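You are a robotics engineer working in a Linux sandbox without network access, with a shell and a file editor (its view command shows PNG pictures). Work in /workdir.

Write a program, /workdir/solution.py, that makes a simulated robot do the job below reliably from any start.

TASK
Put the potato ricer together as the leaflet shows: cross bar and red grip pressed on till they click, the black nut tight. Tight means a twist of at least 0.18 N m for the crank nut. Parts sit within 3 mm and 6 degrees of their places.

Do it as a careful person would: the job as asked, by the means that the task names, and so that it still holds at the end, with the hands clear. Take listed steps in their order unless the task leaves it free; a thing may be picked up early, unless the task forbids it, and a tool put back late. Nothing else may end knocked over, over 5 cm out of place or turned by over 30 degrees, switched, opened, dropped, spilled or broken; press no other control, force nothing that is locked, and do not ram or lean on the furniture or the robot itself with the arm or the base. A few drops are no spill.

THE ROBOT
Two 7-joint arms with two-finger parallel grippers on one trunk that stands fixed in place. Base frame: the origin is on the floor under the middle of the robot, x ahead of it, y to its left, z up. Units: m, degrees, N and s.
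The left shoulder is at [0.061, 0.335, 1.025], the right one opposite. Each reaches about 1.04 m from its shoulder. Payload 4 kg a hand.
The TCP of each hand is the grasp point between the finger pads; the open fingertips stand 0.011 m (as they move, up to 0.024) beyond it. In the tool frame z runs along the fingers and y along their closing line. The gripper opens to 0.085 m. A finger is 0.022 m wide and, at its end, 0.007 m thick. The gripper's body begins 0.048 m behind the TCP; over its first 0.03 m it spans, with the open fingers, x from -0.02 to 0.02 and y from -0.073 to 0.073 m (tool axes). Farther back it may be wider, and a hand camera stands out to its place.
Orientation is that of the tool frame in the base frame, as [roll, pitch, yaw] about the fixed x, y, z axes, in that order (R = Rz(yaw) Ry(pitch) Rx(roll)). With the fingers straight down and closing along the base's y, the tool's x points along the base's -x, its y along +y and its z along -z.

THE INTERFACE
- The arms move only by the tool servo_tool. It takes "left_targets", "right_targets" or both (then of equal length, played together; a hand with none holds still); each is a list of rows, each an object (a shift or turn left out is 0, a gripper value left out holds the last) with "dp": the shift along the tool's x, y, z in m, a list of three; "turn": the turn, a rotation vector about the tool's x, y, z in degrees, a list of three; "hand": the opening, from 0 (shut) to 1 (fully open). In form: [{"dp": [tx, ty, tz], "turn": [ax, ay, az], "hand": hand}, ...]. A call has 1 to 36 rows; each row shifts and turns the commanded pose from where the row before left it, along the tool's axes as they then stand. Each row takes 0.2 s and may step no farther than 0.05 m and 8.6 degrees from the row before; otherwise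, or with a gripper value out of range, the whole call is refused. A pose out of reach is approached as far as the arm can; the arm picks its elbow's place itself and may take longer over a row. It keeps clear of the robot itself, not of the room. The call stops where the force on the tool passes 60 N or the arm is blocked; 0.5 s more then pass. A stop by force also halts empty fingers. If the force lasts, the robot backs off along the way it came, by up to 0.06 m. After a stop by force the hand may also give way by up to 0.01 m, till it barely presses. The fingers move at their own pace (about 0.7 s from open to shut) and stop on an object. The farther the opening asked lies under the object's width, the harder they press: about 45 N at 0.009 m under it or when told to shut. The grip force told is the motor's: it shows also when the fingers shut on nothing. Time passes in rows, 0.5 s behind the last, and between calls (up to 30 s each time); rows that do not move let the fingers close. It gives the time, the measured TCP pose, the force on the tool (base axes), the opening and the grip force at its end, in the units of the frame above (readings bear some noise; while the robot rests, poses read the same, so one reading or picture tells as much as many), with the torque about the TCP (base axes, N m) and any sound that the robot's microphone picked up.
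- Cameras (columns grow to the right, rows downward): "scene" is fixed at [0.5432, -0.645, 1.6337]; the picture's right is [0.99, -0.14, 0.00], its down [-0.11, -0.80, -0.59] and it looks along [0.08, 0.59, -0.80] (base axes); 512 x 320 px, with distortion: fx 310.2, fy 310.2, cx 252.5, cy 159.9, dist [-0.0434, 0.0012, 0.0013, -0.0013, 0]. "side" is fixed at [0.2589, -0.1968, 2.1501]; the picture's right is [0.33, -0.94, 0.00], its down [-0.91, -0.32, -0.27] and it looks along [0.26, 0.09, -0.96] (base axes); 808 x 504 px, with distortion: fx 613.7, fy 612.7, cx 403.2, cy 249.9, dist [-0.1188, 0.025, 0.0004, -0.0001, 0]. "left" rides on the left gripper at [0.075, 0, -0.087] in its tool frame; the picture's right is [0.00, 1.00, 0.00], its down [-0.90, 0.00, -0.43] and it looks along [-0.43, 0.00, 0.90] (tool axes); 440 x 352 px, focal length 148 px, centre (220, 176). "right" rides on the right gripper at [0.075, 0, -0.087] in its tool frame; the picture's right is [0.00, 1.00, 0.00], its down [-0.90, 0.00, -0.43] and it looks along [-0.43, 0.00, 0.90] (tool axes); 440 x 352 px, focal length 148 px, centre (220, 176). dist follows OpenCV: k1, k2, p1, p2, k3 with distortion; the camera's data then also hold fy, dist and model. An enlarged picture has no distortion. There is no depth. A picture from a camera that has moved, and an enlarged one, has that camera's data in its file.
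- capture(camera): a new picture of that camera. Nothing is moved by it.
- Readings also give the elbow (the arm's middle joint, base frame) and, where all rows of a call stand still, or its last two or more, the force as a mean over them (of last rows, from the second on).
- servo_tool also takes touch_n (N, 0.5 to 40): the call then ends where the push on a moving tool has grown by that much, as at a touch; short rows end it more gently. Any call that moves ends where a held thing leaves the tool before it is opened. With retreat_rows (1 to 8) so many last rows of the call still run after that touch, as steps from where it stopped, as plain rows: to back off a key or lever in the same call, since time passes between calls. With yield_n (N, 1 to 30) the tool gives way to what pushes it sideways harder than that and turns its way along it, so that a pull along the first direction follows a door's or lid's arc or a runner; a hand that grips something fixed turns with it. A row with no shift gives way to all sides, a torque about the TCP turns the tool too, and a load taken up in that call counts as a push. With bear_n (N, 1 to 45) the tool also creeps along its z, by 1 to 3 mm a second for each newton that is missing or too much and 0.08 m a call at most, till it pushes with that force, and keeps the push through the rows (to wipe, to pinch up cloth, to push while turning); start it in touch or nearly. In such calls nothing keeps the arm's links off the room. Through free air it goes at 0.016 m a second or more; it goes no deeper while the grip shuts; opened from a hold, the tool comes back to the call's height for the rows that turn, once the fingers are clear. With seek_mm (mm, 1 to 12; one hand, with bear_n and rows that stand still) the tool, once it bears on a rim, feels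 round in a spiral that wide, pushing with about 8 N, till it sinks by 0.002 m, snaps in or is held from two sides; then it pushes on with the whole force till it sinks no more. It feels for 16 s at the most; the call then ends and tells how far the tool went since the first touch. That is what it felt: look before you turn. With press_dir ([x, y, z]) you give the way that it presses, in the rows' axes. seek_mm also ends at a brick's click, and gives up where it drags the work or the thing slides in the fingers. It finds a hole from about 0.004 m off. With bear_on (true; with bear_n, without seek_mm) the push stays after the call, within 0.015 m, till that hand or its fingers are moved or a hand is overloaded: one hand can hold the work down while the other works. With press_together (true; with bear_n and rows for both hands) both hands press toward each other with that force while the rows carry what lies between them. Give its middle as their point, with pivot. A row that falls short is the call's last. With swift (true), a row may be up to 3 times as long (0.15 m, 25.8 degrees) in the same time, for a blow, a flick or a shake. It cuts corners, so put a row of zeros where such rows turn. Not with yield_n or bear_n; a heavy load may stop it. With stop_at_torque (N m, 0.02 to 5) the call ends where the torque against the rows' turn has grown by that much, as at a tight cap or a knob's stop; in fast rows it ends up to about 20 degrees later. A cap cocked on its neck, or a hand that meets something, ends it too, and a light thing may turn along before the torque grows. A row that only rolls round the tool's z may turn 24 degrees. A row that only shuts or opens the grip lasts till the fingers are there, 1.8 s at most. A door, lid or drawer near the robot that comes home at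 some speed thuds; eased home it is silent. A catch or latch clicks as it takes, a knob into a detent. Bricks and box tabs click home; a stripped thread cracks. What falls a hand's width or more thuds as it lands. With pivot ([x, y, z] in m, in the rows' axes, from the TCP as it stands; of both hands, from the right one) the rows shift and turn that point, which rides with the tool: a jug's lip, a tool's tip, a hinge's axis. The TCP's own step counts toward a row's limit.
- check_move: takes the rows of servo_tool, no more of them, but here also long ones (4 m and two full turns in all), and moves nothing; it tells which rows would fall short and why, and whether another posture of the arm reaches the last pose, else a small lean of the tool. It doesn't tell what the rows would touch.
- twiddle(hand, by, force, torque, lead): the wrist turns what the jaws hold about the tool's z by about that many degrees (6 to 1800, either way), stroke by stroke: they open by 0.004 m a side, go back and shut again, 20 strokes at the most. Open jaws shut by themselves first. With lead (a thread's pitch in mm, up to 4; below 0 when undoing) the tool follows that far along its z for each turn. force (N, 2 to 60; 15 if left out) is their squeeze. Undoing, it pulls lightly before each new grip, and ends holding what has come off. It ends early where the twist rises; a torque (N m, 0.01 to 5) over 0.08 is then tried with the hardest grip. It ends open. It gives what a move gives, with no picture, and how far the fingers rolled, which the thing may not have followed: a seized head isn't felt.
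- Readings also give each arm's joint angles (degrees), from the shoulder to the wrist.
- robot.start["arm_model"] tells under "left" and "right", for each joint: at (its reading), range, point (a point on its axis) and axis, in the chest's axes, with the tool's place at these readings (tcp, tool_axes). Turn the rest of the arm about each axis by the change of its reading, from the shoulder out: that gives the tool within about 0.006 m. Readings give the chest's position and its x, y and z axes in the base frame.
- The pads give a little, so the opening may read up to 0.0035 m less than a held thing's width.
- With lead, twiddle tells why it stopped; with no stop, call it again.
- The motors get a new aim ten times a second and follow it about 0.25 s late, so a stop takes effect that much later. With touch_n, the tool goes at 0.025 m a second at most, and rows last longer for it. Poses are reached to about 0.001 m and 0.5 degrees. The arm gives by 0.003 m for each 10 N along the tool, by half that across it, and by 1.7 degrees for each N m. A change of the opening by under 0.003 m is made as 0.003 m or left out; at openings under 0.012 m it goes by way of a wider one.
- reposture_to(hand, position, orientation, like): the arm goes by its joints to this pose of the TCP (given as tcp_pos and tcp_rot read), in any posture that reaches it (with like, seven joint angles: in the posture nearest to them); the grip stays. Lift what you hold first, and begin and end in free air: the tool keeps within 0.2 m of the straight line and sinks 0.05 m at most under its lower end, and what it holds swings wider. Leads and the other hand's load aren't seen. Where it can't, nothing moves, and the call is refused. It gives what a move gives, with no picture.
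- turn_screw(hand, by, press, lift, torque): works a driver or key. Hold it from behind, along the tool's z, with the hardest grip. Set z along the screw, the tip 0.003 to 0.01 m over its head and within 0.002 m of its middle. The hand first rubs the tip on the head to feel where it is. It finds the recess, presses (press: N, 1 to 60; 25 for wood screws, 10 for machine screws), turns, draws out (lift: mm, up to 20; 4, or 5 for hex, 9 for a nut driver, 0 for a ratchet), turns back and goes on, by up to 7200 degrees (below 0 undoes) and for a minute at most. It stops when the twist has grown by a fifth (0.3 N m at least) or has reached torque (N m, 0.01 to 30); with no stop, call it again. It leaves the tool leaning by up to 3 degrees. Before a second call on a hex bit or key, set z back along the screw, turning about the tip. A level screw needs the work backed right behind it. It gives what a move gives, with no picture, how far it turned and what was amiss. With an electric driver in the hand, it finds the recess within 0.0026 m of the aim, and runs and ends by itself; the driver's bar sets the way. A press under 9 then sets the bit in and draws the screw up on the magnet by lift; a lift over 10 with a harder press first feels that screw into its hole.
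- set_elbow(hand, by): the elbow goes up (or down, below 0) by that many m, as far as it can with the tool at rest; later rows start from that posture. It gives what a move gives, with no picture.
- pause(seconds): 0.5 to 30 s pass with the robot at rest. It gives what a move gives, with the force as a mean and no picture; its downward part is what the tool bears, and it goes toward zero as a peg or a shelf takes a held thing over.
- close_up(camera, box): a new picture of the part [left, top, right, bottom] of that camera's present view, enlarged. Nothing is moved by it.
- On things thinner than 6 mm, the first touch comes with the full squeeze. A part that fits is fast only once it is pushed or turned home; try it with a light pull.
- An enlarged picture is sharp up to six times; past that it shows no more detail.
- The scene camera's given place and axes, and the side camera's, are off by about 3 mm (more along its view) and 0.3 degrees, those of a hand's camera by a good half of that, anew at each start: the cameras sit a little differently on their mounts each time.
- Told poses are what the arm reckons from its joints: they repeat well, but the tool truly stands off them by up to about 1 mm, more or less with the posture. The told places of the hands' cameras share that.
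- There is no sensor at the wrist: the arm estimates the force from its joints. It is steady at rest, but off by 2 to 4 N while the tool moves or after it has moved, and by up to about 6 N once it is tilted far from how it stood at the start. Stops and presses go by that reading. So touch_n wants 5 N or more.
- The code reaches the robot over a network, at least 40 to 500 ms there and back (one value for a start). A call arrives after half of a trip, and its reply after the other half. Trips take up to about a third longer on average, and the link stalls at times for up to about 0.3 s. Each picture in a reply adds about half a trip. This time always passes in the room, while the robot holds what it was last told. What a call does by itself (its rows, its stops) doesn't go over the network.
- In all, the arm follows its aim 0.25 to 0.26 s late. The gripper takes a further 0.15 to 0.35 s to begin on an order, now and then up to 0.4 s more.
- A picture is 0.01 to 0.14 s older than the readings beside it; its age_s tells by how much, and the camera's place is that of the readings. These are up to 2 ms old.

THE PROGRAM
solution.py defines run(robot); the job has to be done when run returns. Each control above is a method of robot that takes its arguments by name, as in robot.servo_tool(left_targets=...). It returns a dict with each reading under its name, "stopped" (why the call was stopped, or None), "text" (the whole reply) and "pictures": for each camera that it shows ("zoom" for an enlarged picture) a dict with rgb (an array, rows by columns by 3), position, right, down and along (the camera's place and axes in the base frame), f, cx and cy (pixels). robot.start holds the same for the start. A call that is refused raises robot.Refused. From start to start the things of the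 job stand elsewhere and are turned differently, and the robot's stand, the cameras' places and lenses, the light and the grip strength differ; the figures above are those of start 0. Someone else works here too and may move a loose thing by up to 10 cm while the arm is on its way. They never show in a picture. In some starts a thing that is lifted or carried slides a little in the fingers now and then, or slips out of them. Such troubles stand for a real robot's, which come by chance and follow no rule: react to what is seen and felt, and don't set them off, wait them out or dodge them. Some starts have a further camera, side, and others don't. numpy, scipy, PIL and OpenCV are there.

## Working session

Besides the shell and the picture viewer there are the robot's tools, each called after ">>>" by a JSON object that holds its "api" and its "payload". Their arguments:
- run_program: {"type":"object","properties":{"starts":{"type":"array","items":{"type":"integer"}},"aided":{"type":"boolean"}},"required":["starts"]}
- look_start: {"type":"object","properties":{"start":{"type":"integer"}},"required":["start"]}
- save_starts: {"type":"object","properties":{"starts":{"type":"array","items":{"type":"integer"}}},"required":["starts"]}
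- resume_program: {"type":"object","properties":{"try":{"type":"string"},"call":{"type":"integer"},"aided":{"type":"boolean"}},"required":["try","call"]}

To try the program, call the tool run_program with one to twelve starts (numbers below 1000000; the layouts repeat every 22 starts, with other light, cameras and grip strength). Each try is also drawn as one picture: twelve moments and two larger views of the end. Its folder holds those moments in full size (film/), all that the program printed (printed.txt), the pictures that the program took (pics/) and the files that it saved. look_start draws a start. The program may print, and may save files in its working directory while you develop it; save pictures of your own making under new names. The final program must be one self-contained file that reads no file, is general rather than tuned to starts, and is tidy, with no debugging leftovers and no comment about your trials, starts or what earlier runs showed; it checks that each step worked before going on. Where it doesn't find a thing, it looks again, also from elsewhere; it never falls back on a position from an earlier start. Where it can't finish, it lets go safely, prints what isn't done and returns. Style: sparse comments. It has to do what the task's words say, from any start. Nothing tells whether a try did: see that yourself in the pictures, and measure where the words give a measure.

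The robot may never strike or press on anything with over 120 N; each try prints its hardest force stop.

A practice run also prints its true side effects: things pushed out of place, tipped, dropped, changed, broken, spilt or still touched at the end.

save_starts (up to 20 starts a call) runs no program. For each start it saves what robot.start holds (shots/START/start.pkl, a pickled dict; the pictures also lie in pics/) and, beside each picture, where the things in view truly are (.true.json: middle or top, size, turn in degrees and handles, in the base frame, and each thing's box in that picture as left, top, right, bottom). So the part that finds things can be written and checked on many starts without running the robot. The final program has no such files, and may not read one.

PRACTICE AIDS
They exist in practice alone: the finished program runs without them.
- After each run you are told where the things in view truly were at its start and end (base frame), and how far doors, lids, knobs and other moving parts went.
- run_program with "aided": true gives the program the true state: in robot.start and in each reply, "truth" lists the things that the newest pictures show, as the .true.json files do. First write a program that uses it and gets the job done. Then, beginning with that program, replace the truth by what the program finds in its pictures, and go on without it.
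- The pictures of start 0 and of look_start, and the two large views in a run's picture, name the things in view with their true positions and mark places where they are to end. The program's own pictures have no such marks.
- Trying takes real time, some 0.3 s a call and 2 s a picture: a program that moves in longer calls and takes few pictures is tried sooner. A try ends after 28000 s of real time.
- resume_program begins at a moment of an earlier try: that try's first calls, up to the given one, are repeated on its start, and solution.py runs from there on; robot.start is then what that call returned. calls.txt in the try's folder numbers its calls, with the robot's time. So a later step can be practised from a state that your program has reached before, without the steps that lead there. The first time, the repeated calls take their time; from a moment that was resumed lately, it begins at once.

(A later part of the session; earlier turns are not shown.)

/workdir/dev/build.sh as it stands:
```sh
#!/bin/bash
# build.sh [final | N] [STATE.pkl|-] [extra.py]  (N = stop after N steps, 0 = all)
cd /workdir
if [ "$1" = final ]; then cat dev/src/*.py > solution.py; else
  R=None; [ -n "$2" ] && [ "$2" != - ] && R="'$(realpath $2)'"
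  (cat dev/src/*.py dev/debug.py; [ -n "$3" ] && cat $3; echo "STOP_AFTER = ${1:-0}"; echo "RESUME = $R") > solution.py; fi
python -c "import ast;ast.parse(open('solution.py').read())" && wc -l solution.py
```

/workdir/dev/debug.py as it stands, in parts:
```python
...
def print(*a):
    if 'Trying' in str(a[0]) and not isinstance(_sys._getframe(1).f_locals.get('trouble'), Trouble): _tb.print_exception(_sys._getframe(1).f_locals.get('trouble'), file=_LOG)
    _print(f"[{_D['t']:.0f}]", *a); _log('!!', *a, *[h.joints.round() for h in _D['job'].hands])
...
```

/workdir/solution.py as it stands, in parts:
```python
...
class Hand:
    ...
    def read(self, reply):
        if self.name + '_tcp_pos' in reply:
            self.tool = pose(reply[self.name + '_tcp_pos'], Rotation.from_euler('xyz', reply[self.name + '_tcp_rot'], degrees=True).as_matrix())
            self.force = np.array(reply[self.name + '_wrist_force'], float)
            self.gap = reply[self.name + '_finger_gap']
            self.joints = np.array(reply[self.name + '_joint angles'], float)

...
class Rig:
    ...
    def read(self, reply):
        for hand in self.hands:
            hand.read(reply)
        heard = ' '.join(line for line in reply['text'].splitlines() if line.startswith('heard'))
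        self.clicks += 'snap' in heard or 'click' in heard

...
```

```bash
cd /workdir && dev/build.sh final && (python -m pyflakes solution.py 2>&1 | head; python - <<'E'
import ast,re,collections
s=open('solution.py').read()
t=ast.parse(s)
names=[]
for n in ast.walk(t):
    if isinstance(n,(ast.FunctionDef,ast.ClassDef)): names.append(n.name)
for n in t.body:
    if isinstance(n,ast.Assign):
        for x in ast.walk(n.targets[0]):
            if isinstance(x,ast.Name): names.append(x.id)
    if isinstance(n,(ast.Import,ast.ImportFrom)):
        names+= [a.asname or a.name for a in n.names]
for n in names:
    c=len(re.findall(r'\b'+re.escape(n)+r'\b',s))
    if c<2: print('unused',n)
print([l for l in s.splitlines() if re.search(r'open\(|truth|pickle|debug|imwrite',l)])
print(max(len(l) for l in s.splitlines()))
E
)
```

```text
1837 solution.py
python3.13: No module named pyflakes
[]
179
```

```bash
cd /workdir && cp solution.py dev/final_v1.py
```

```text
(no output)
```

>>> {"api": "run_program", "payload": {"starts": [100,101,102,103]}}

```text
start 100: the program ran to its end; ended at 568 s after 431 calls; force stops 0; side effects: none; picture: runs/047_start100/film.png
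truly, at the start (base frame, m): ricer bowl middle [0.648, 0.05, 0.792], turned -90.0 degrees; sieve disc middle [0.626, -0.217, 0.751], turned 86.0 degrees; pressing paddle middle [0.779, -0.28, 0.794], turned 102.0 degrees; coil spring middle [0.846, -0.397, 0.76], turned -133.0 degrees; crank arm middle [0.726, 0.275, 0.754], turned 11.0 degrees; cross bar middle [0.616, 0.33, 0.752], turned 107.0 degrees; crank nut middle [0.62, -0.382, 0.749], turned 132.0 degrees; crank grip middle [0.776, 0.396, 0.753], turned 153.0 degrees
truly, at the end (base frame, m): ricer bowl middle [0.648, 0.05, 0.792], turned -90.0 degrees; sieve disc middle [0.657, 0.001, 0.781], turned 100.0 degrees; pressing paddle middle [0.656, 0.0, 0.827], turned 92.0 degrees; coil spring middle [0.656, -0.001, 0.822], turned -162.0 degrees; crank arm middle [0.657, -0.035, 0.872], turned -89.0 degrees; cross bar middle [0.657, 0.0, 0.845], turned 90.0 degrees; crank nut middle [0.656, -0.001, 0.88], turned -26.0 degrees; crank grip middle [0.658, -0.071, 0.883], turned -75.0 degrees
The potato ricer is put together.

start 101: the program ran to its end; ended at 682 s after 461 calls; force stops 0; side effects: none; picture: runs/047_start101/film.png
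truly, at the start (base frame, m): ricer bowl middle [0.688, 0.155, 0.792], turned -84.0 degrees; sieve disc middle [0.675, -0.126, 0.751], turned -27.0 degrees; pressing paddle middle [0.768, -0.312, 0.794], turned -43.0 degrees; coil spring middle [0.548, -0.123, 0.76], turned 135.0 degrees; crank arm middle [0.531, 0.219, 0.754], turned 96.0 degrees; cross bar middle [0.626, 0.484, 0.752], turned 77.0 degrees; crank nut middle [0.539, -0.171, 0.749], turned -167.0 degrees; crank grip middle [0.809, 0.382, 0.753], turned 177.0 degrees
truly, at the end (base frame, m): ricer bowl middle [0.685, 0.155, 0.792], turned -84.0 degrees; sieve disc middle [0.699, 0.107, 0.781], turned -4.0 degrees; pressing paddle middle [0.699, 0.107, 0.827], turned 96.0 degrees; coil spring middle [0.699, 0.107, 0.822], turned -79.0 degrees; crank arm middle [0.702, 0.072, 0.872], turned -85.0 degrees; cross bar middle [0.699, 0.106, 0.845], turned -84.0 degrees; crank nut middle [0.699, 0.106, 0.88], turned -159.0 degrees; crank grip middle [0.706, 0.036, 0.883], turned -63.0 degrees
The potato ricer is put together.

start 102: the program ran to its end; ended at 848 s after 464 calls; force stops 0; side effects: none; picture: runs/047_start102/film.png
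truly, at the start (base frame, m): ricer bowl middle [0.672, 0.12, 0.792], turned -88.0 degrees; sieve disc middle [0.565, -0.146, 0.751], turned 108.0 degrees; pressing paddle middle [0.726, -0.25, 0.794], turned -110.0 degrees; coil spring middle [0.595, -0.358, 0.76], turned 138.0 degrees; crank arm middle [0.846, 0.379, 0.754], turned 8.0 degrees; cross bar middle [0.565, 0.396, 0.752], turned 114.0 degrees; crank nut middle [0.616, -0.276, 0.749], turned -35.0 degrees; crank grip middle [0.673, 0.455, 0.753], turned 30.0 degrees
truly, at the end (base frame, m): ricer bowl middle [0.671, 0.12, 0.792], turned -89.0 degrees; sieve disc middle [0.68, 0.072, 0.781], turned 135.0 degrees; pressing paddle middle [0.68, 0.071, 0.827], turned -90.0 degrees; coil spring middle [0.681, 0.071, 0.822], turned 100.0 degrees; crank arm middle [0.681, 0.036, 0.872], turned -90.0 degrees; cross bar middle [0.68, 0.071, 0.845], turned 91.0 degrees; crank nut middle [0.68, 0.07, 0.88], turned 100.0 degrees; crank grip middle [0.681, 0.0, 0.883], turned 12.0 degrees
Trying again: something slipped out of the left hand.
The potato ricer is put together.

start 103: the program ran to its end; ended at 1076 s after 602 calls; force stops 0; side effects: none; picture: runs/047_start103/film.png
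truly, at the start (base frame, m): ricer bowl middle [0.711, -0.01, 0.792], turned 180.0 degrees; sieve disc middle [0.579, -0.216, 0.751], turned -59.0 degrees; pressing paddle middle [0.737, -0.179, 0.794], turned 0.0 degrees; coil spring middle [0.667, -0.356, 0.76], turned 5.0 degrees; crank arm middle [0.714, 0.279, 0.754], turned -29.0 degrees; cross bar middle [0.67, 0.141, 0.752], turned 173.0 degrees; crank nut middle [0.566, -0.33, 0.749], turned 164.0 degrees; crank grip middle [0.66, 0.39, 0.753], turned -137.0 degrees
truly, at the end (base frame, m): 
Trying again: the cross bar slipped out of the left hand.
Trying again: the cross bar does not go on.
Trying again: the cross bar does not go on.
Trying again: the left hand fell short of its pose.
Trying again: the cross bar does not go on.
Trying again: the cross bar does not go on.
Trying again: the cross bar does not go on.
Trying again: the cross bar does not go on.
Trying again: the left hand fell short of its pose.
Gave up, since the cross bar slipped out of the left hand. Not done: put on the cross bar, press the cross bar home, put on the crank arm, put on the nut, tighten the nut, turn the crank over a foot, put on the red grip, press the red grip home, turn the crank away from the handle.
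```

View /workdir/runs/047_start103/film.png

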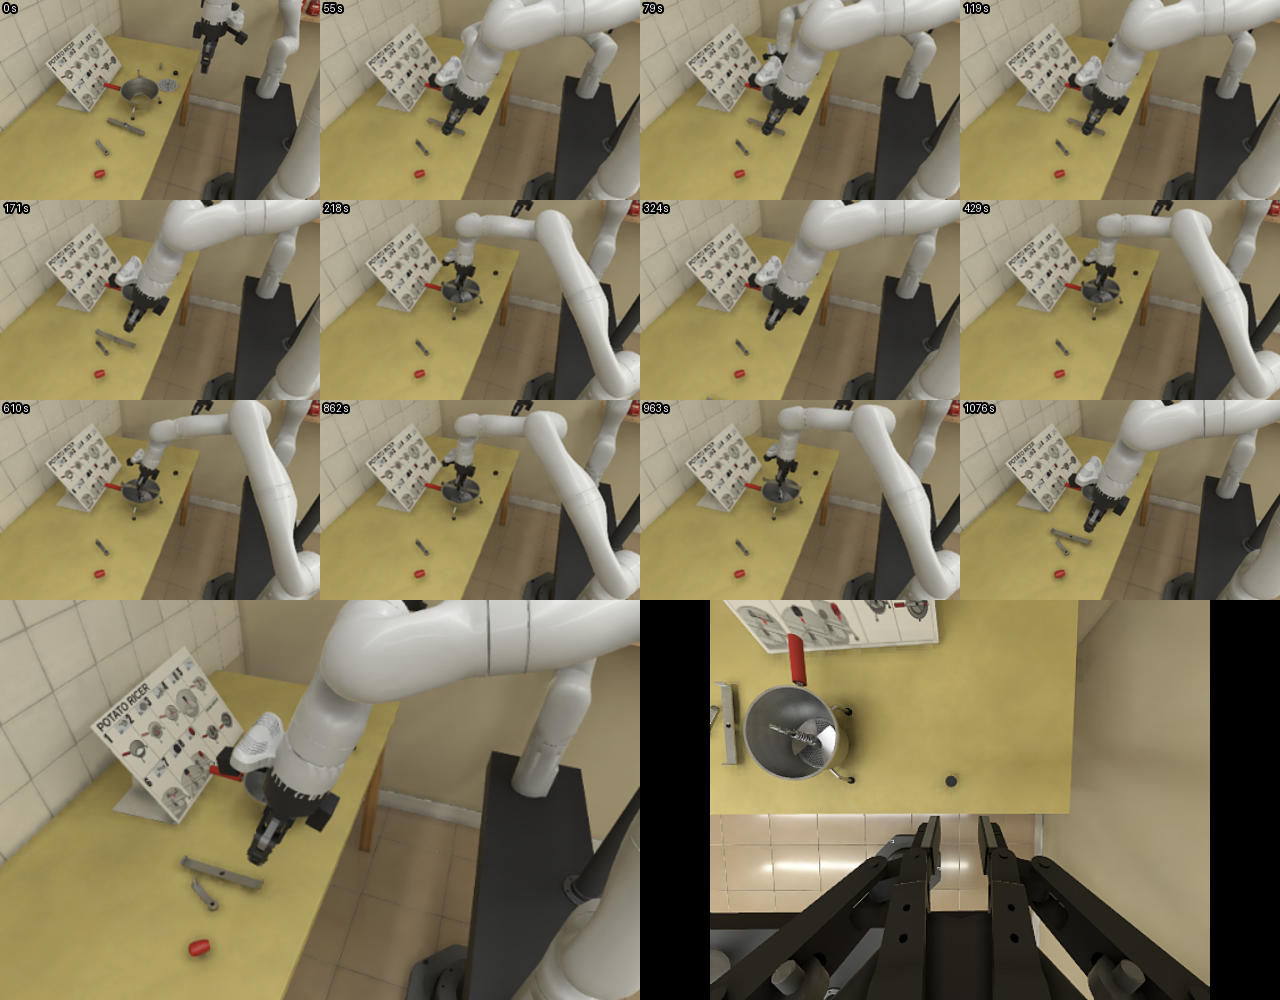

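```bash
cd /workdir && ls runs/047_start103 runs/047_start103/film; ls runs/047_start103/pics | wc -l; ls runs/047_start103/pics | head -400 | tr '\n' ' ' | cut -c1-3000; cat runs/047_start103/printed.txt
```

```text
runs/047_start103:
calls.txt
film
film.png
pics
printed.txt
solution.py

runs/047_start103/film:
00_0s.png
01_55s.png
02_79s.png
03_119s.png
04_171s.png
05_218s.png
06_324s.png
07_429s.png
08_610s.png
09_862s.png
10_963s.png
11_1076s.png
376
000_left.json 000_left.png 000_right.json 000_right.png 000_scene.json 000_scene.png 000_side.json 000_side.png 005_zoom.json 005_zoom.png 006_zoom.json 006_zoom.png 008_zoom.json 008_zoom.png 009_zoom.json 009_zoom.png 010_zoom.json 010_zoom.png 011_zoom.json 011_zoom.png 012_zoom.json 012_zoom.png 016_zoom.json 016_zoom.png 017_zoom.json 017_zoom.png 023_zoom.json 023_zoom.png 027_zoom.json 027_zoom.png 028_zoom.json 028_zoom.png 036_zoom.json 036_zoom.png 046_zoom.json 046_zoom.png 047_zoom.json 047_zoom.png 048_zoom.json 048_zoom.png 049_zoom.json 049_zoom.png 050_zoom.json 050_zoom.png 054_zoom.json 054_zoom.png 055_zoom.json 055_zoom.png 064_zoom.json 064_zoom.png 068_zoom.json 068_zoom.png 069_zoom.json 069_zoom.png 070_zoom.json 070_zoom.png 077_zoom.json 077_zoom.png 088_zoom.json 088_zoom.png 089_zoom.json 089_zoom.png 090_zoom.json 090_zoom.png 091_zoom.json 091_zoom.png 092_zoom.json 092_zoom.png 096_zoom.json 096_zoom.png 097_zoom.json 097_zoom.png 107_zoom.json 107_zoom.png 112_zoom.json 112_zoom.png 113_zoom.json 113_zoom.png 114_zoom.json 114_zoom.png 118_zoom.json 118_zoom.png 127_zoom.json 127_zoom.png 128_zoom.json 128_zoom.png 129_zoom.json 129_zoom.png 130_zoom.json 130_zoom.png 131_zoom.json 131_zoom.png 134_zoom.json 134_zoom.png 135_zoom.json 135_zoom.png 142_zoom.json 142_zoom.png 148_zoom.json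 148_zoom.png 149_zoom.json 149_zoom.png 150_zoom.json 150_zoom.png 151_zoom.json 151_zoom.png 152_zoom.json 152_zoom.png 156_zoom.json 156_zoom.png 157_zoom.json 157_zoom.png 164_zoom.json 164_zoom.png 167_zoom.json 167_zoom.png 168_zoom.json 168_zoom.png 169_zoom.json 169_zoom.png 187_zoom.json 187_zoom.png 188_zoom.json 188_zoom.png 189_zoom.json 189_zoom.png 208_zoom.json 208_zoom.png 209_zoom.json 209_zoom.png 210_zoom.json 210_zoom.png 223_zoom.json 223_zoom.png 226_zoom.json 226_zoom.png 233_zoom.json 233_zoom.png 234_zoom.json 234_zoom.png 235_zoom.json 235_zoom.png 236_zoom.json 236_zoom.png 237_zoom.json 237_zoom.png 240_zoom.json 240_zoom.png 241_zoom.json 241_zoom.png 246_zoom.json 246_zoom.png 250_zoom.json 250_zoom.png 251_zoom.json 251_zoom.png 252_zoom.json 252_zoom.png 264_zoom.json 264_zoom.png 265_zoom.json 265_zoom.png 266_zoom.json 266_zoom.png 278_zoom.json 278_zoom.png 279_zoom.json 279_zoom.png 280_zoom.json 280_zoom.png 292_zoom.json 292_zoom.png 294_zoom.json 294_zoom.png 300_zoom.json 300_zoom.png 301_zoom.json 301_zoom.png 302_zoom.json 302_zoom.png 303_zoom.json 303_zoom.png 304_zoom.json 304_zoom.png 308_zoom.json 308_zoom.png 309_zoom.json 309_zoom.png 314_zoom.json 314_zoom.png 318_zoom.json 318_zoom.png 319_zoom.json 319_zoom.png 320_zoom.json 320_zoom.png 325_zoom.json 325_zoom.png 329_zoom.json 329_zoom.png 335_zoom.json 335_zoom.png 336_zoom.json 336_zoom.png 337_zoom.json 337_zoom.png 338_zoom.json 338_zoom.png 339_zoom.json 339_zoom.png 342_zoom.json 342_zoom.png 343_zoom.json 343_zoom.png 354_zoom.json 354_zoom.png 358_zoom.json 358_zoom.png 359_zoom.json 359_zoom.png 360_zoom.json 360_zoom.png
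Trying again: the cross bar slipped out of the left hand.
Trying again: the cross bar does not go on.
Trying again: the cross bar does not go on.
Trying again: the left hand fell short of its pose.
Trying again: the cross bar does not go on.
Trying again: the cross bar does not go on.
Trying again: the cross bar does not go on.
Trying again: the cross bar does not go on.
Trying again: the left hand fell short of its pose.
Gave up, since the cross bar slipped out of the left hand. Not done: put on the cross bar, press the cross bar home, put on the crank arm, put on the nut, tighten the nut, turn the crank over a foot, put on the red grip, press the red grip home, turn the crank away from the handle.
```

```bash
cd /workdir && cat dev/mont.py; P=runs/047_start103/pics; cd dev && python mont.py 4 400 ../$P/{114,118,134,135,142,156,157,164,167,168,169,187,188,189,208,209,210,223}_zoom.png; sed -n 160,232p ../runs/047_start103/calls.txt | tr '\n' ';'
```

```text
import sys, cv2, numpy as np
def mont(files, out, cols=3, w=None):
    ims=[cv2.imread(f) for f in files]
    W=w or max(m.shape[1] for m in ims); H=max(int(m.shape[0]*W/m.shape[1]) for m in ims)
    o=[]
    for f,m in zip(files,ims):
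        m=cv2.resize(m,(W,int(m.shape[0]*W/m.shape[1])),interpolation=cv2.INTER_AREA if W<m.shape[1] else cv2.INTER_CUBIC)
        c=np.zeros((H,W,3),np.uint8); c[:m.shape[0]]=m
        cv2.putText(c,f.split('/')[-1][:-4],(4,14),0,0.45,(0,0,255),1); o.append(c)
    while len(o)%cols: o.append(np.zeros_like(o[0]))
    cv2.imwrite(out,np.vstack([np.hstack(o[i:i+cols]) for i in range(0,len(o),cols)]))
if __name__=='__main__':
    mont(sys.argv[3:], '/workdir/dev/m.png', int(sys.argv[1]), int(sys.argv[2]) or None)
160 224.7 s servo_tool;161 224.9 s close_up;162 225.1 s close_up;163 225.4 s close_up;164 227.1 s servo_tool;165 227.9 s servo_tool;166 228.7 s servo_tool;167 229.6 s servo_tool;168 231.1 s servo_tool;169 239.4 s servo_tool;170 240.8 s servo_tool;171 247.4 s servo_tool;172 248.9 s servo_tool;173 266.1 s servo_tool;174 266.9 s servo_tool;175 267.8 s servo_tool;176 269.2 s servo_tool;177 270.4 s servo_tool;178 271.7 s servo_tool;179 271.9 s close_up;180 272.1 s close_up;181 272.4 s close_up;182 274.1 s servo_tool;183 274.9 s servo_tool;184 275.7 s servo_tool;185 276.6 s servo_tool;186 277.8 s servo_tool;187 288.5 s servo_tool;188 289.9 s servo_tool;189 307.1 s servo_tool;190 308.3 s servo_tool;191 309.2 s servo_tool;192 309.3 s close_up;193 315.1 s servo_tool;194 315.9 s servo_tool;195 316.0 s close_up;196 317.1 s servo_tool;197 318.6 s servo_tool;198 320.2 s servo_tool;199 321.1 s servo_tool;200 323.7 s servo_tool;201 323.8 s close_up;202 324.1 s close_up;203 324.3 s close_up;204 324.5 s close_up;205 327.0 s close_up;206 327.9 s check_move;207 330.6 s servo_tool;208 330.8 s close_up;209 332.6 s close_up;210 333.6 s servo_tool;211 336.2 s servo_tool;212 337.0 s servo_tool;213 338.5 s servo_tool;214 338.6 s close_up;215 339.7 s servo_tool;216 344.4 s servo_tool;217 344.5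 s close_up;218 344.8 s close_up;219 345.0 s close_up;220 346.7 s servo_tool;221 347.5 s servo_tool;222 348.4 s servo_tool;223 351.3 s servo_tool;224 368.5 s servo_tool;225 369.4 s servo_tool;226 370.2 s servo_tool;227 371.6 s servo_tool;228 372.8 s servo_tool;229 374.1 s servo_tool;230 374.2 s close_up;231 374.4 s close_up;232 374.7 s close_up;
```

View /workdir/dev/m.png

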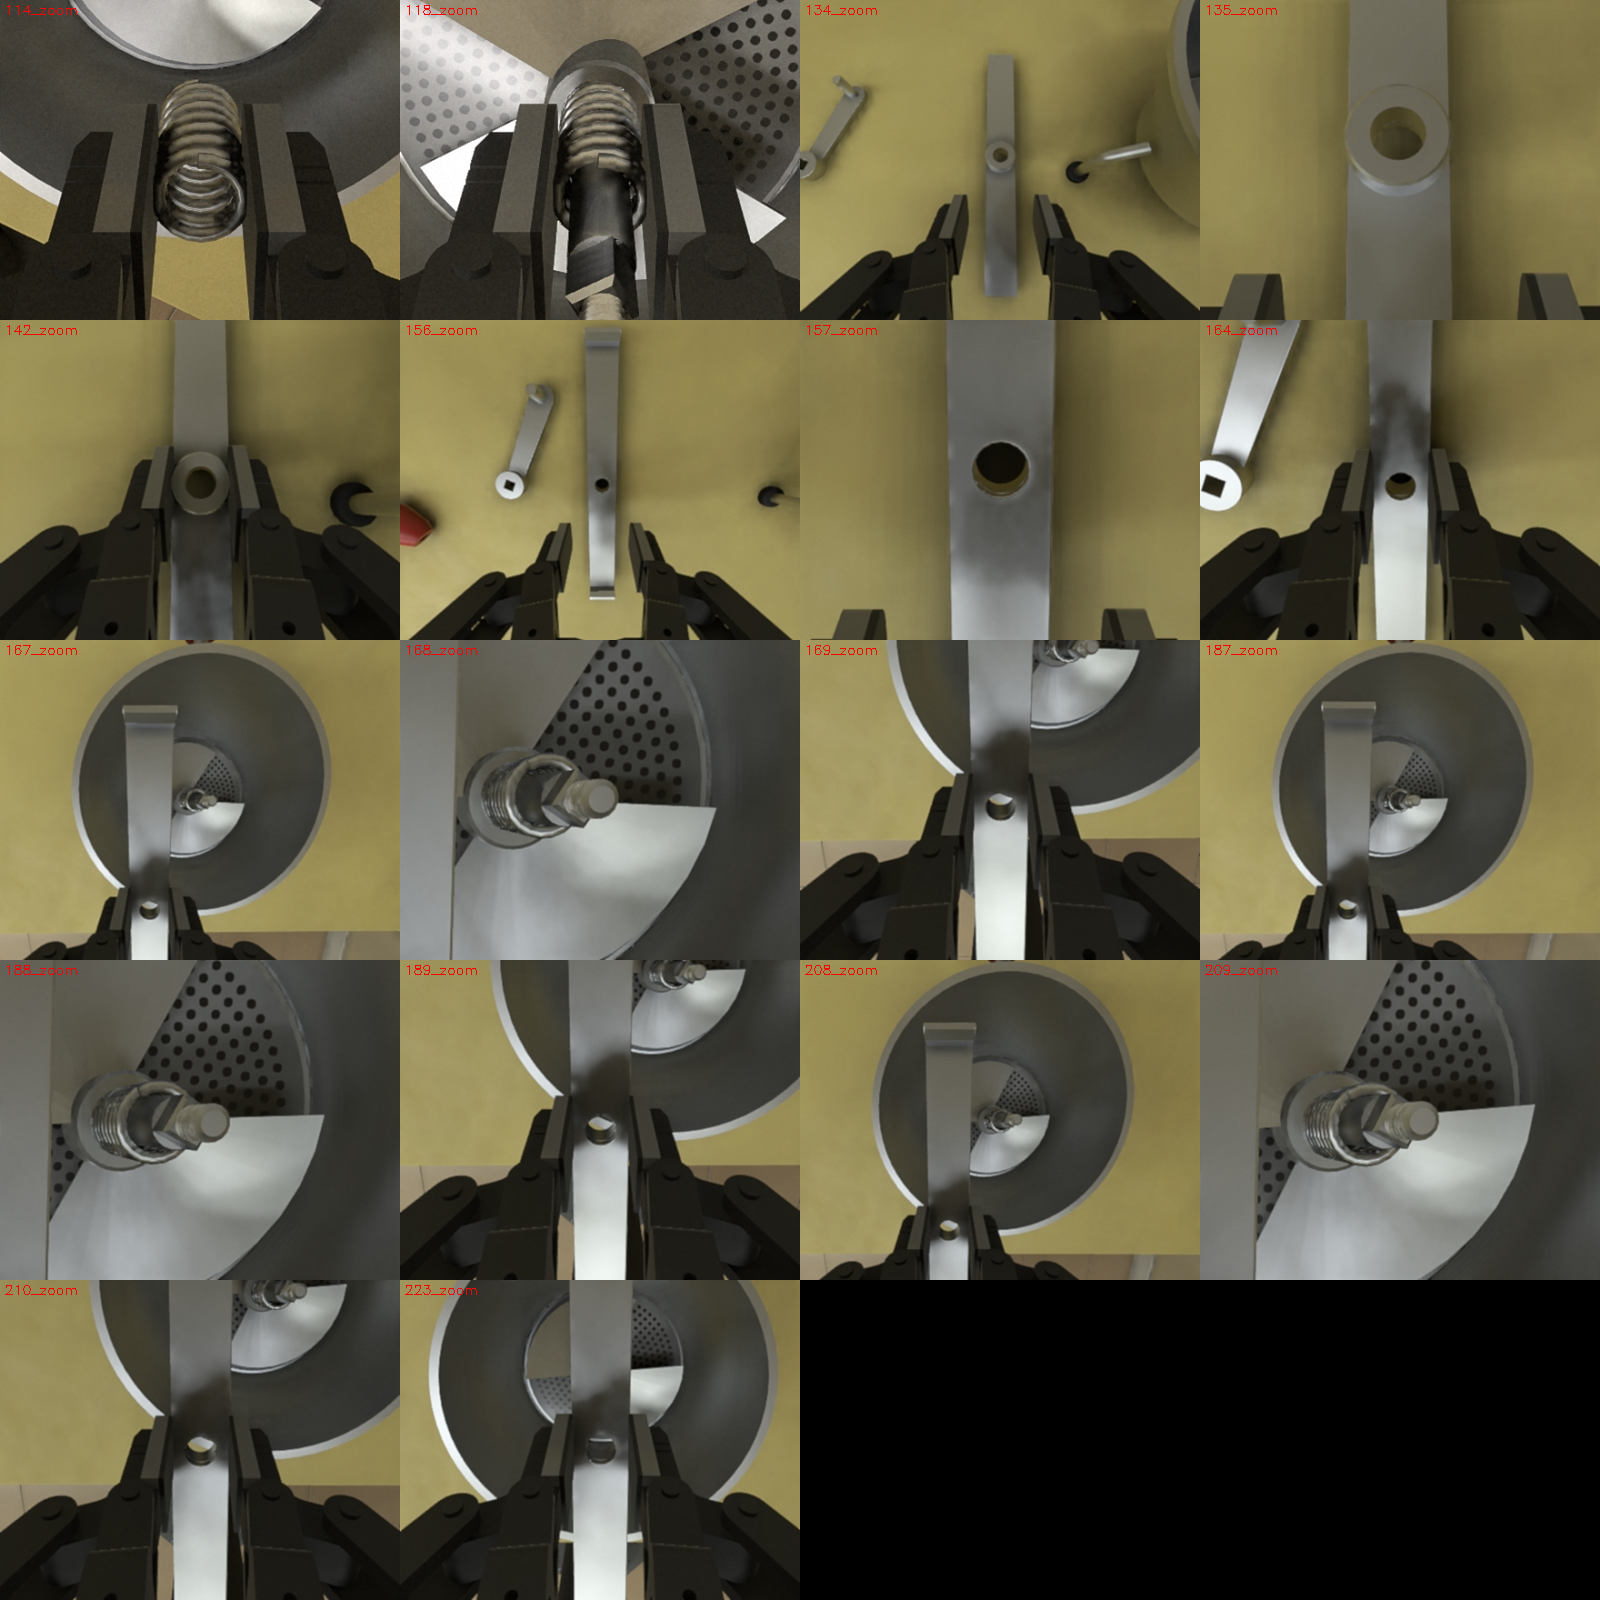

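```bash
cd /workdir; grep -h -B3 -A2 "left the tool" runs/0{26,27,28,29,37,46}_*/log.txt | cut -c1-210 | grep -v "^--" | head -120
```

```text
[535|371]   ident left grip [(0.69), (0.69), (0.3), (0.26)] 0.69 seen 1.00 err [-0.  -0.4  0.3] yaw 1.0 tilt 0.0/0 z [0.74, 0.779]
[535|372]   inspect grip 0.56 seen 1.00 err [-0.1  0.3  0.3] yaw 1.0 tilt 0.0/0 z [0.74, 0.779]
[542|378]   held grip 0.53 gain 0.01 gap 0.0269 d [-0.   0.1  0.2] rot 0.3 | nominal err [-0.1 -0.3 -0.7] yaw 1.0 tilt 0.0/0 z [0.74, 0.779]
[545|380]    * stopped in row 6 (left hand): the held thing left the tool; the commanded pose is now the measured one
[547|381] !! Trying again: the red grip slipped out of the left hand. [ 40.  44.  41.  87. -36.  52.  24.] [-37.   6. -37. 100.   4.  53.  -1.]
[550|386] truth {'arm': ([0.666, -0.054, 0.873], 160.0, 0), 'grip': ([0.727, 0.185, 0.753], 50.0, 85)}
[184|134]    bear 22 {} f [-5.   3.8 21.8] [ 0.6571 -0.0217  0.8833]
[186|135]    * heard: snap
[186|135]    bear 32 {} f [-10.7   8.3  32.4] [ 0.6567 -0.0213  0.8824]
[190|139]    * stopped in row 1 (left hand): the held thing left the tool; the commanded pose is now the measured one
[192|140] !! Trying again: the nut slipped out of the left hand. [ 36.  53.  11.  50.  -7.  68. -13.] [ -2.   4.   2. 100.  -2.  54.   5.]
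[196|145] truth {'arm': ([0.714, 0.279, 0.754], -29.0, 0), 'nut': ([0.566, -0.33, 0.749], 164.0, 0), 'grip': ([0.66, 0.39, 0.753], -137.0, 85)}
[22|12]   ident left disc [(0.48), (0.48)] 0.48 seen 0.99 err [-0.5 -0.5  0.5] yaw 125.0 tilt 0.0/0 z [0.74, 0.763]
[22|13]   inspect disc 0.36 seen 0.45 err [-0.7 -0.4  0.5] yaw 125.0 tilt 0.0/0 z [0.74, 0.763]
[28|18]   held disc 0.51 gain 0.10 gap 0.0136 d [-0.7 -0.1  1.7] rot -0.2 | nominal err [ 0.2 -0.5 -0.5] yaw 125.0 tilt 0.0/0 z [0.74, 0.763]
[30|19]    * stopped in row 1 (left hand): the held thing left the tool; the commanded pose is now the measured one
[32|20] !! Trying again: the sieve disc slipped out of the left hand. [ 29.  61. -22.  61.  26.  42.  -9.] [-28.   8.  11.  92.  -4.  58.   5.]
[39|26] truth {'disc': ([0.63, -0.144, 0.751], -123.0, 0), 'paddle': ([0.575, -0.317, 0.794], -81.0, 0), 'spring': ([0.803, -0.308, 0.76], 118.0, 0), 'arm': ([0.522, 0.307, 0.754], 88.0, 0), 'bar': ([0.66, 0.26
[160|105]   ident left bar [(0.65), (0.65)] 0.65 seen 1.00 err [-0.5 -0.7  0. ] yaw 0.6 tilt 0.0/0 z [0.74, 0.764]
[160|106]   inspect bar 0.67 seen 0.58 err [-0.1 -1.   0. ] yaw 0.5 tilt 0.0/0 z [0.74, 0.764]
[167|111]   held bar 0.59 gain 0.04 gap 0.0221 d [-0.3  0.4  1.4] rot -0.1 | nominal err [-0.8 -0.9  0. ] yaw 0.5 tilt 0.0/0 z [0.74, 0.764]
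[170|113]    * stopped in row 1 (left hand): the held thing left the tool; the commanded pose is now the measured one
[172|114] !! Trying again: the cross bar slipped out of the left hand. [ 39.  58.  45.  79. -21.  55. -78.] [-16.   5. -14. 100.  -0.  54.   3.]
[175|119] truth {'arm': ([0.727, 0.246, 0.754], 108.0, 0), 'bar': ([0.635, 0.277, 0.752], 79.0, 0), 'nut': ([0.673, -0.443, 0.749], -1.0, 0), 'grip': ([0.831, 0.119, 0.753], -7.0, 85)}
[183|122]   ident left bar [(0.65), (0.65)] 0.65 seen 1.00 err [-0.6 -0.2  0. ] yaw 0.3 tilt 0.0/0 z [0.74, 0.764]
[183|123]   inspect bar 0.67 seen 0.58 err [-0.3 -0.6  0. ] yaw 0.4 tilt 0.0/0 z [0.74, 0.764]
[190|128]   held bar 0.61 gain 0.02 gap 0.0221 d [-0.5  0.4  0.8] rot -0.5 | nominal err [-0.2 -0.6  0. ] yaw 0.4 tilt 0.0/0 z [0.74, 0.764]
[196|130]    * heard: thud | stopped in row 18 (left hand): the held thing left the tool; the commanded pose is now the measured one
[198|131] !! Trying again: the cross bar slipped out of the left hand. [ 26.  32.  14.  87. -11.  41.   8.] [-16.   5. -14. 100.  -0.  54.   3.]
[201|136] truth {'arm': ([0.727, 0.246, 0.754], 108.0, 0), 'bar': ([0.639, 0.162, 0.752], -12.0, 0), 'nut': ([0.673, -0.443, 0.749], -1.0, 0), 'grip': ([0.831, 0.119, 0.753], -7.0, 85)}
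[16|11]   ident right disc [(0.59), (0.58)] 0.58 seen 1.00 err [-0.7 -0.7  0.5] yaw 0.2 tilt 0.0/0 z [0.74, 0.763]
[16|12]   inspect disc 0.45 seen 0.48 err [-0.1 -0.8  0.5] yaw 0.2 tilt 0.0/0 z [0.74, 0.763]
[22|18]   held disc 0.55 gain 0.19 gap 0.014 d [-0.9 -0.1  0.7] rot -0.7 | nominal err [-0.1 -1.6 -0.5] yaw 0.2 tilt 0.0/0 z [0.74, 0.763]
[24|20]    * stopped in row 1 (right hand): the held thing left the tool; the commanded pose is now the measured one
[26|21] !! Trying again: the sieve disc slipped out of the right hand. [-23.   5. -21. 100.   1.  54.   2.] [ 0. 46.  9. 84. -8. 50. 11.]
[28|26] truth {'disc': ([0.601, -0.375, 0.751], 2.0, 0), 'paddle': ([0.772, -0.337, 0.794], -46.0, 0), 'spring': ([0.581, -0.195, 0.76], 61.0, 0), 'arm': ([0.72, 0.395, 0.754], 71.0, 0), 'bar': ([0.624, 0.098, 
[230|189]   ident left crank [(0.45), (0.45), (0.32), (0.31)] 0.45 seen 1.00 err [ 0.  -1.6 -0. ] yaw -0.2 tilt 0.0/0 z [0.74, 0.768]
[230|190]   inspect crank 0.42 seen 0.62 err [ 0.5 -0.9 -0. ] yaw 1.0 tilt 0.0/0 z [0.74, 0.768]
[239|197]   held crank 0.44 gain 0.04 gap 0.022 d [-1.   0.1 -1.3] rot 4.0 | nominal err [-0.2 -1.  -0. ] yaw 0.0 tilt 0.0/0 z [0.74, 0.768]
[241|199]    * stopped in row 1 (left hand): the held thing left the tool; the commanded pose is now the measured one
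[242|200] !! Trying again: the crank arm slipped out of the left hand. [ 13.  59.  27.  61. -16.  60. -64.] [ 11.   4.  16. 100.  -3.  54.   6.]
[245|205] truth {'arm': ([0.717, 0.384, 0.754], 67.0, 0), 'nut': ([0.776, -0.012, 0.749], -127.0, 0), 'grip': ([0.721, 0.216, 0.753], 18.0, 85)}
[251|208]   ident left crank [(0.45), (0.45), (0.32), (0.32)] 0.45 seen 1.00 err [ 0. -1. -0.] yaw 0.4 tilt 0.0/0 z [0.74, 0.768]
[251|209]   inspect crank 0.39 seen 0.62 err [ 0.3 -0.8 -0. ] yaw 1.2 tilt 0.0/0 z [0.74, 0.768]
[257|214]   held crank 0.45 gain 0.06 gap 0.022 d [-0.6  0.  -0.6] rot 3.6 | nominal err [ 0.4 -0.9 -0. ] yaw 0.2 tilt 0.0/0 z [0.74, 0.768]
[259|216]    * stopped in row 1 (left hand): the held thing left the tool; the commanded pose is now the measured one
[261|217] !! Trying again: the crank arm slipped out of the left hand. [ 13.  58.  24.  64. -13.  58. -62.] [ 11.   4.  16. 100.  -3.  54.   6.]
[264|222] truth {'arm': ([0.717, 0.381, 0.754], 70.0, 0), 'nut': ([0.776, -0.012, 0.749], -127.0, 0), 'grip': ([0.721, 0.216, 0.753], 18.0, 85)}
[136|101]   ident left bar [(0.6), (0.6)] 0.60 seen 1.00 err [-0.6 -1.2  0. ] yaw 180.0 tilt 0.0/0 z [0.74, 0.764]
[136|102]   inspect bar 0.56 seen 0.59 err [-0.7 -1.5  0. ] yaw 179.9 tilt 0.0/0 z [0.74, 0.764]
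[144|108]   held bar 0.58 gain 0.04 gap 0.0218 d [-1.2 -0.   2.4] rot 0.8 | nominal err [-0.5 -1.5  0. ] yaw 179.9 tilt 0.0/0 z [0.74, 0.764]
[146|110]    * stopped in row 1 (left hand): the held thing left the tool; the commanded pose is now the measured one
[148|111] !! Trying again: the cross bar slipped out of the left hand. [ 31.  72.  52.  48. -19.  74. -90.] [-16.   5. -14. 100.   0.  54.   3.]
[152|116] truth {'arm': ([0.601, 0.14, 0.754], 90.0, 0), 'bar': ([0.723, 0.316, 0.752], -86.0, 0), 'nut': ([0.733, -0.48, 0.749], -14.0, 0), 'grip': ([0.727, 0.115, 0.753], -76.0, 85)}
[351|240]   ident right nut [(0.47), (0.47), (0.12), (0.12)] 0.47 seen 1.00 err [0.8 0.1 0. ] yaw 13.1 tilt 0.0/0 z [0.74, 0.758]
[351|241]   inspect nut 0.45 seen 1.00 err [0.8 0.1 0. ] yaw 13.2 tilt 0.0/0 z [0.74, 0.758]
[361|247]   held nut 0.43 gain 0.26 gap 0.0301 d [-1.7 -0.2  0.6] rot 0.8 | nominal err [0.8 0.2 0. ] yaw 13.2 tilt 0.0/0 z [0.74, 0.758]
[365|249]    * stopped in row 6 (right hand): the held thing left the tool; the commanded pose is now the measured one
[367|250] !! Trying again: the nut slipped out of the right hand. [ 31.   4.  37. 101.  -5.  54.   8.] [ 18.  34.   4. 112.  -5.   4.  -0.]
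[369|255] truth {'arm': ([0.643, 0.14, 0.87], 162.0, 5), 'nut': ([0.69, -0.172, 0.749], 19.0, 0), 'grip': ([0.777, 0.373, 0.753], -172.0, 85)}
[164|129]   ident left bar [(0.61), (0.61)] 0.61 seen 1.00 err [-0.4 -0.7  0. ] yaw -179.8 tilt 0.0/0 z [0.74, 0.764]
[164|130]   inspect bar 0.61 seen 0.58 err [-0.2 -0.8  0. ] yaw -179.8 tilt 0.0/0 z [0.74, 0.764]
[170|135]   held bar 0.67 gain 0.06 gap 0.0221 d [-0.3 -0.   1.3] rot -1.1 | nominal err [-0.2 -0.1 -0. ] yaw -179.8 tilt 0.0/0 z [0.74, 0.764]
[173|137]    * heard: thud | stopped in row 9 (left hand): the held thing left the tool; the commanded pose is now the measured one
[175|138] !! Trying again: the cross bar slipped out of the left hand. [-15.  29.  -4.  92. -13.  43.  43.] [-12.   5.  -9.  99.  -0.  54.   3.]
[176|143] truth {'arm': ([0.745, 0.406, 0.754], -177.0, 0), 'bar': ([0.622, 0.444, 0.752], 0.0, 0), 'nut': ([0.618, -0.362, 0.749], 151.0, 0), 'grip': ([0.733, 0.294, 0.753], 179.0, 85)}
[215|175]    bear 22 {} f [-4.3  5.7 21. ] [ 0.6633 -0.0119  0.8836]
[217|176]    * heard: snap
[217|176]    bear 32 {} f [-10.5   7.5  32.2] [ 0.6624 -0.0116  0.8826]
[218|177]    * stopped in row 1 (left hand): the held thing left the tool; the commanded pose is now the measured one
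[220|178] !! Trying again: something slipped out of the left hand. [ 20.  58. -17.  46.   8.  71.  44.] [-12.   5.  -9.  99.  -0.  54.   3.]
[224|183] truth {'arm': ([0.745, 0.406, 0.754], -177.0, 0), 'nut': ([0.618, -0.362, 0.749], 151.0, 0), 'grip': ([0.733, 0.294, 0.753], 179.0, 85)}
```

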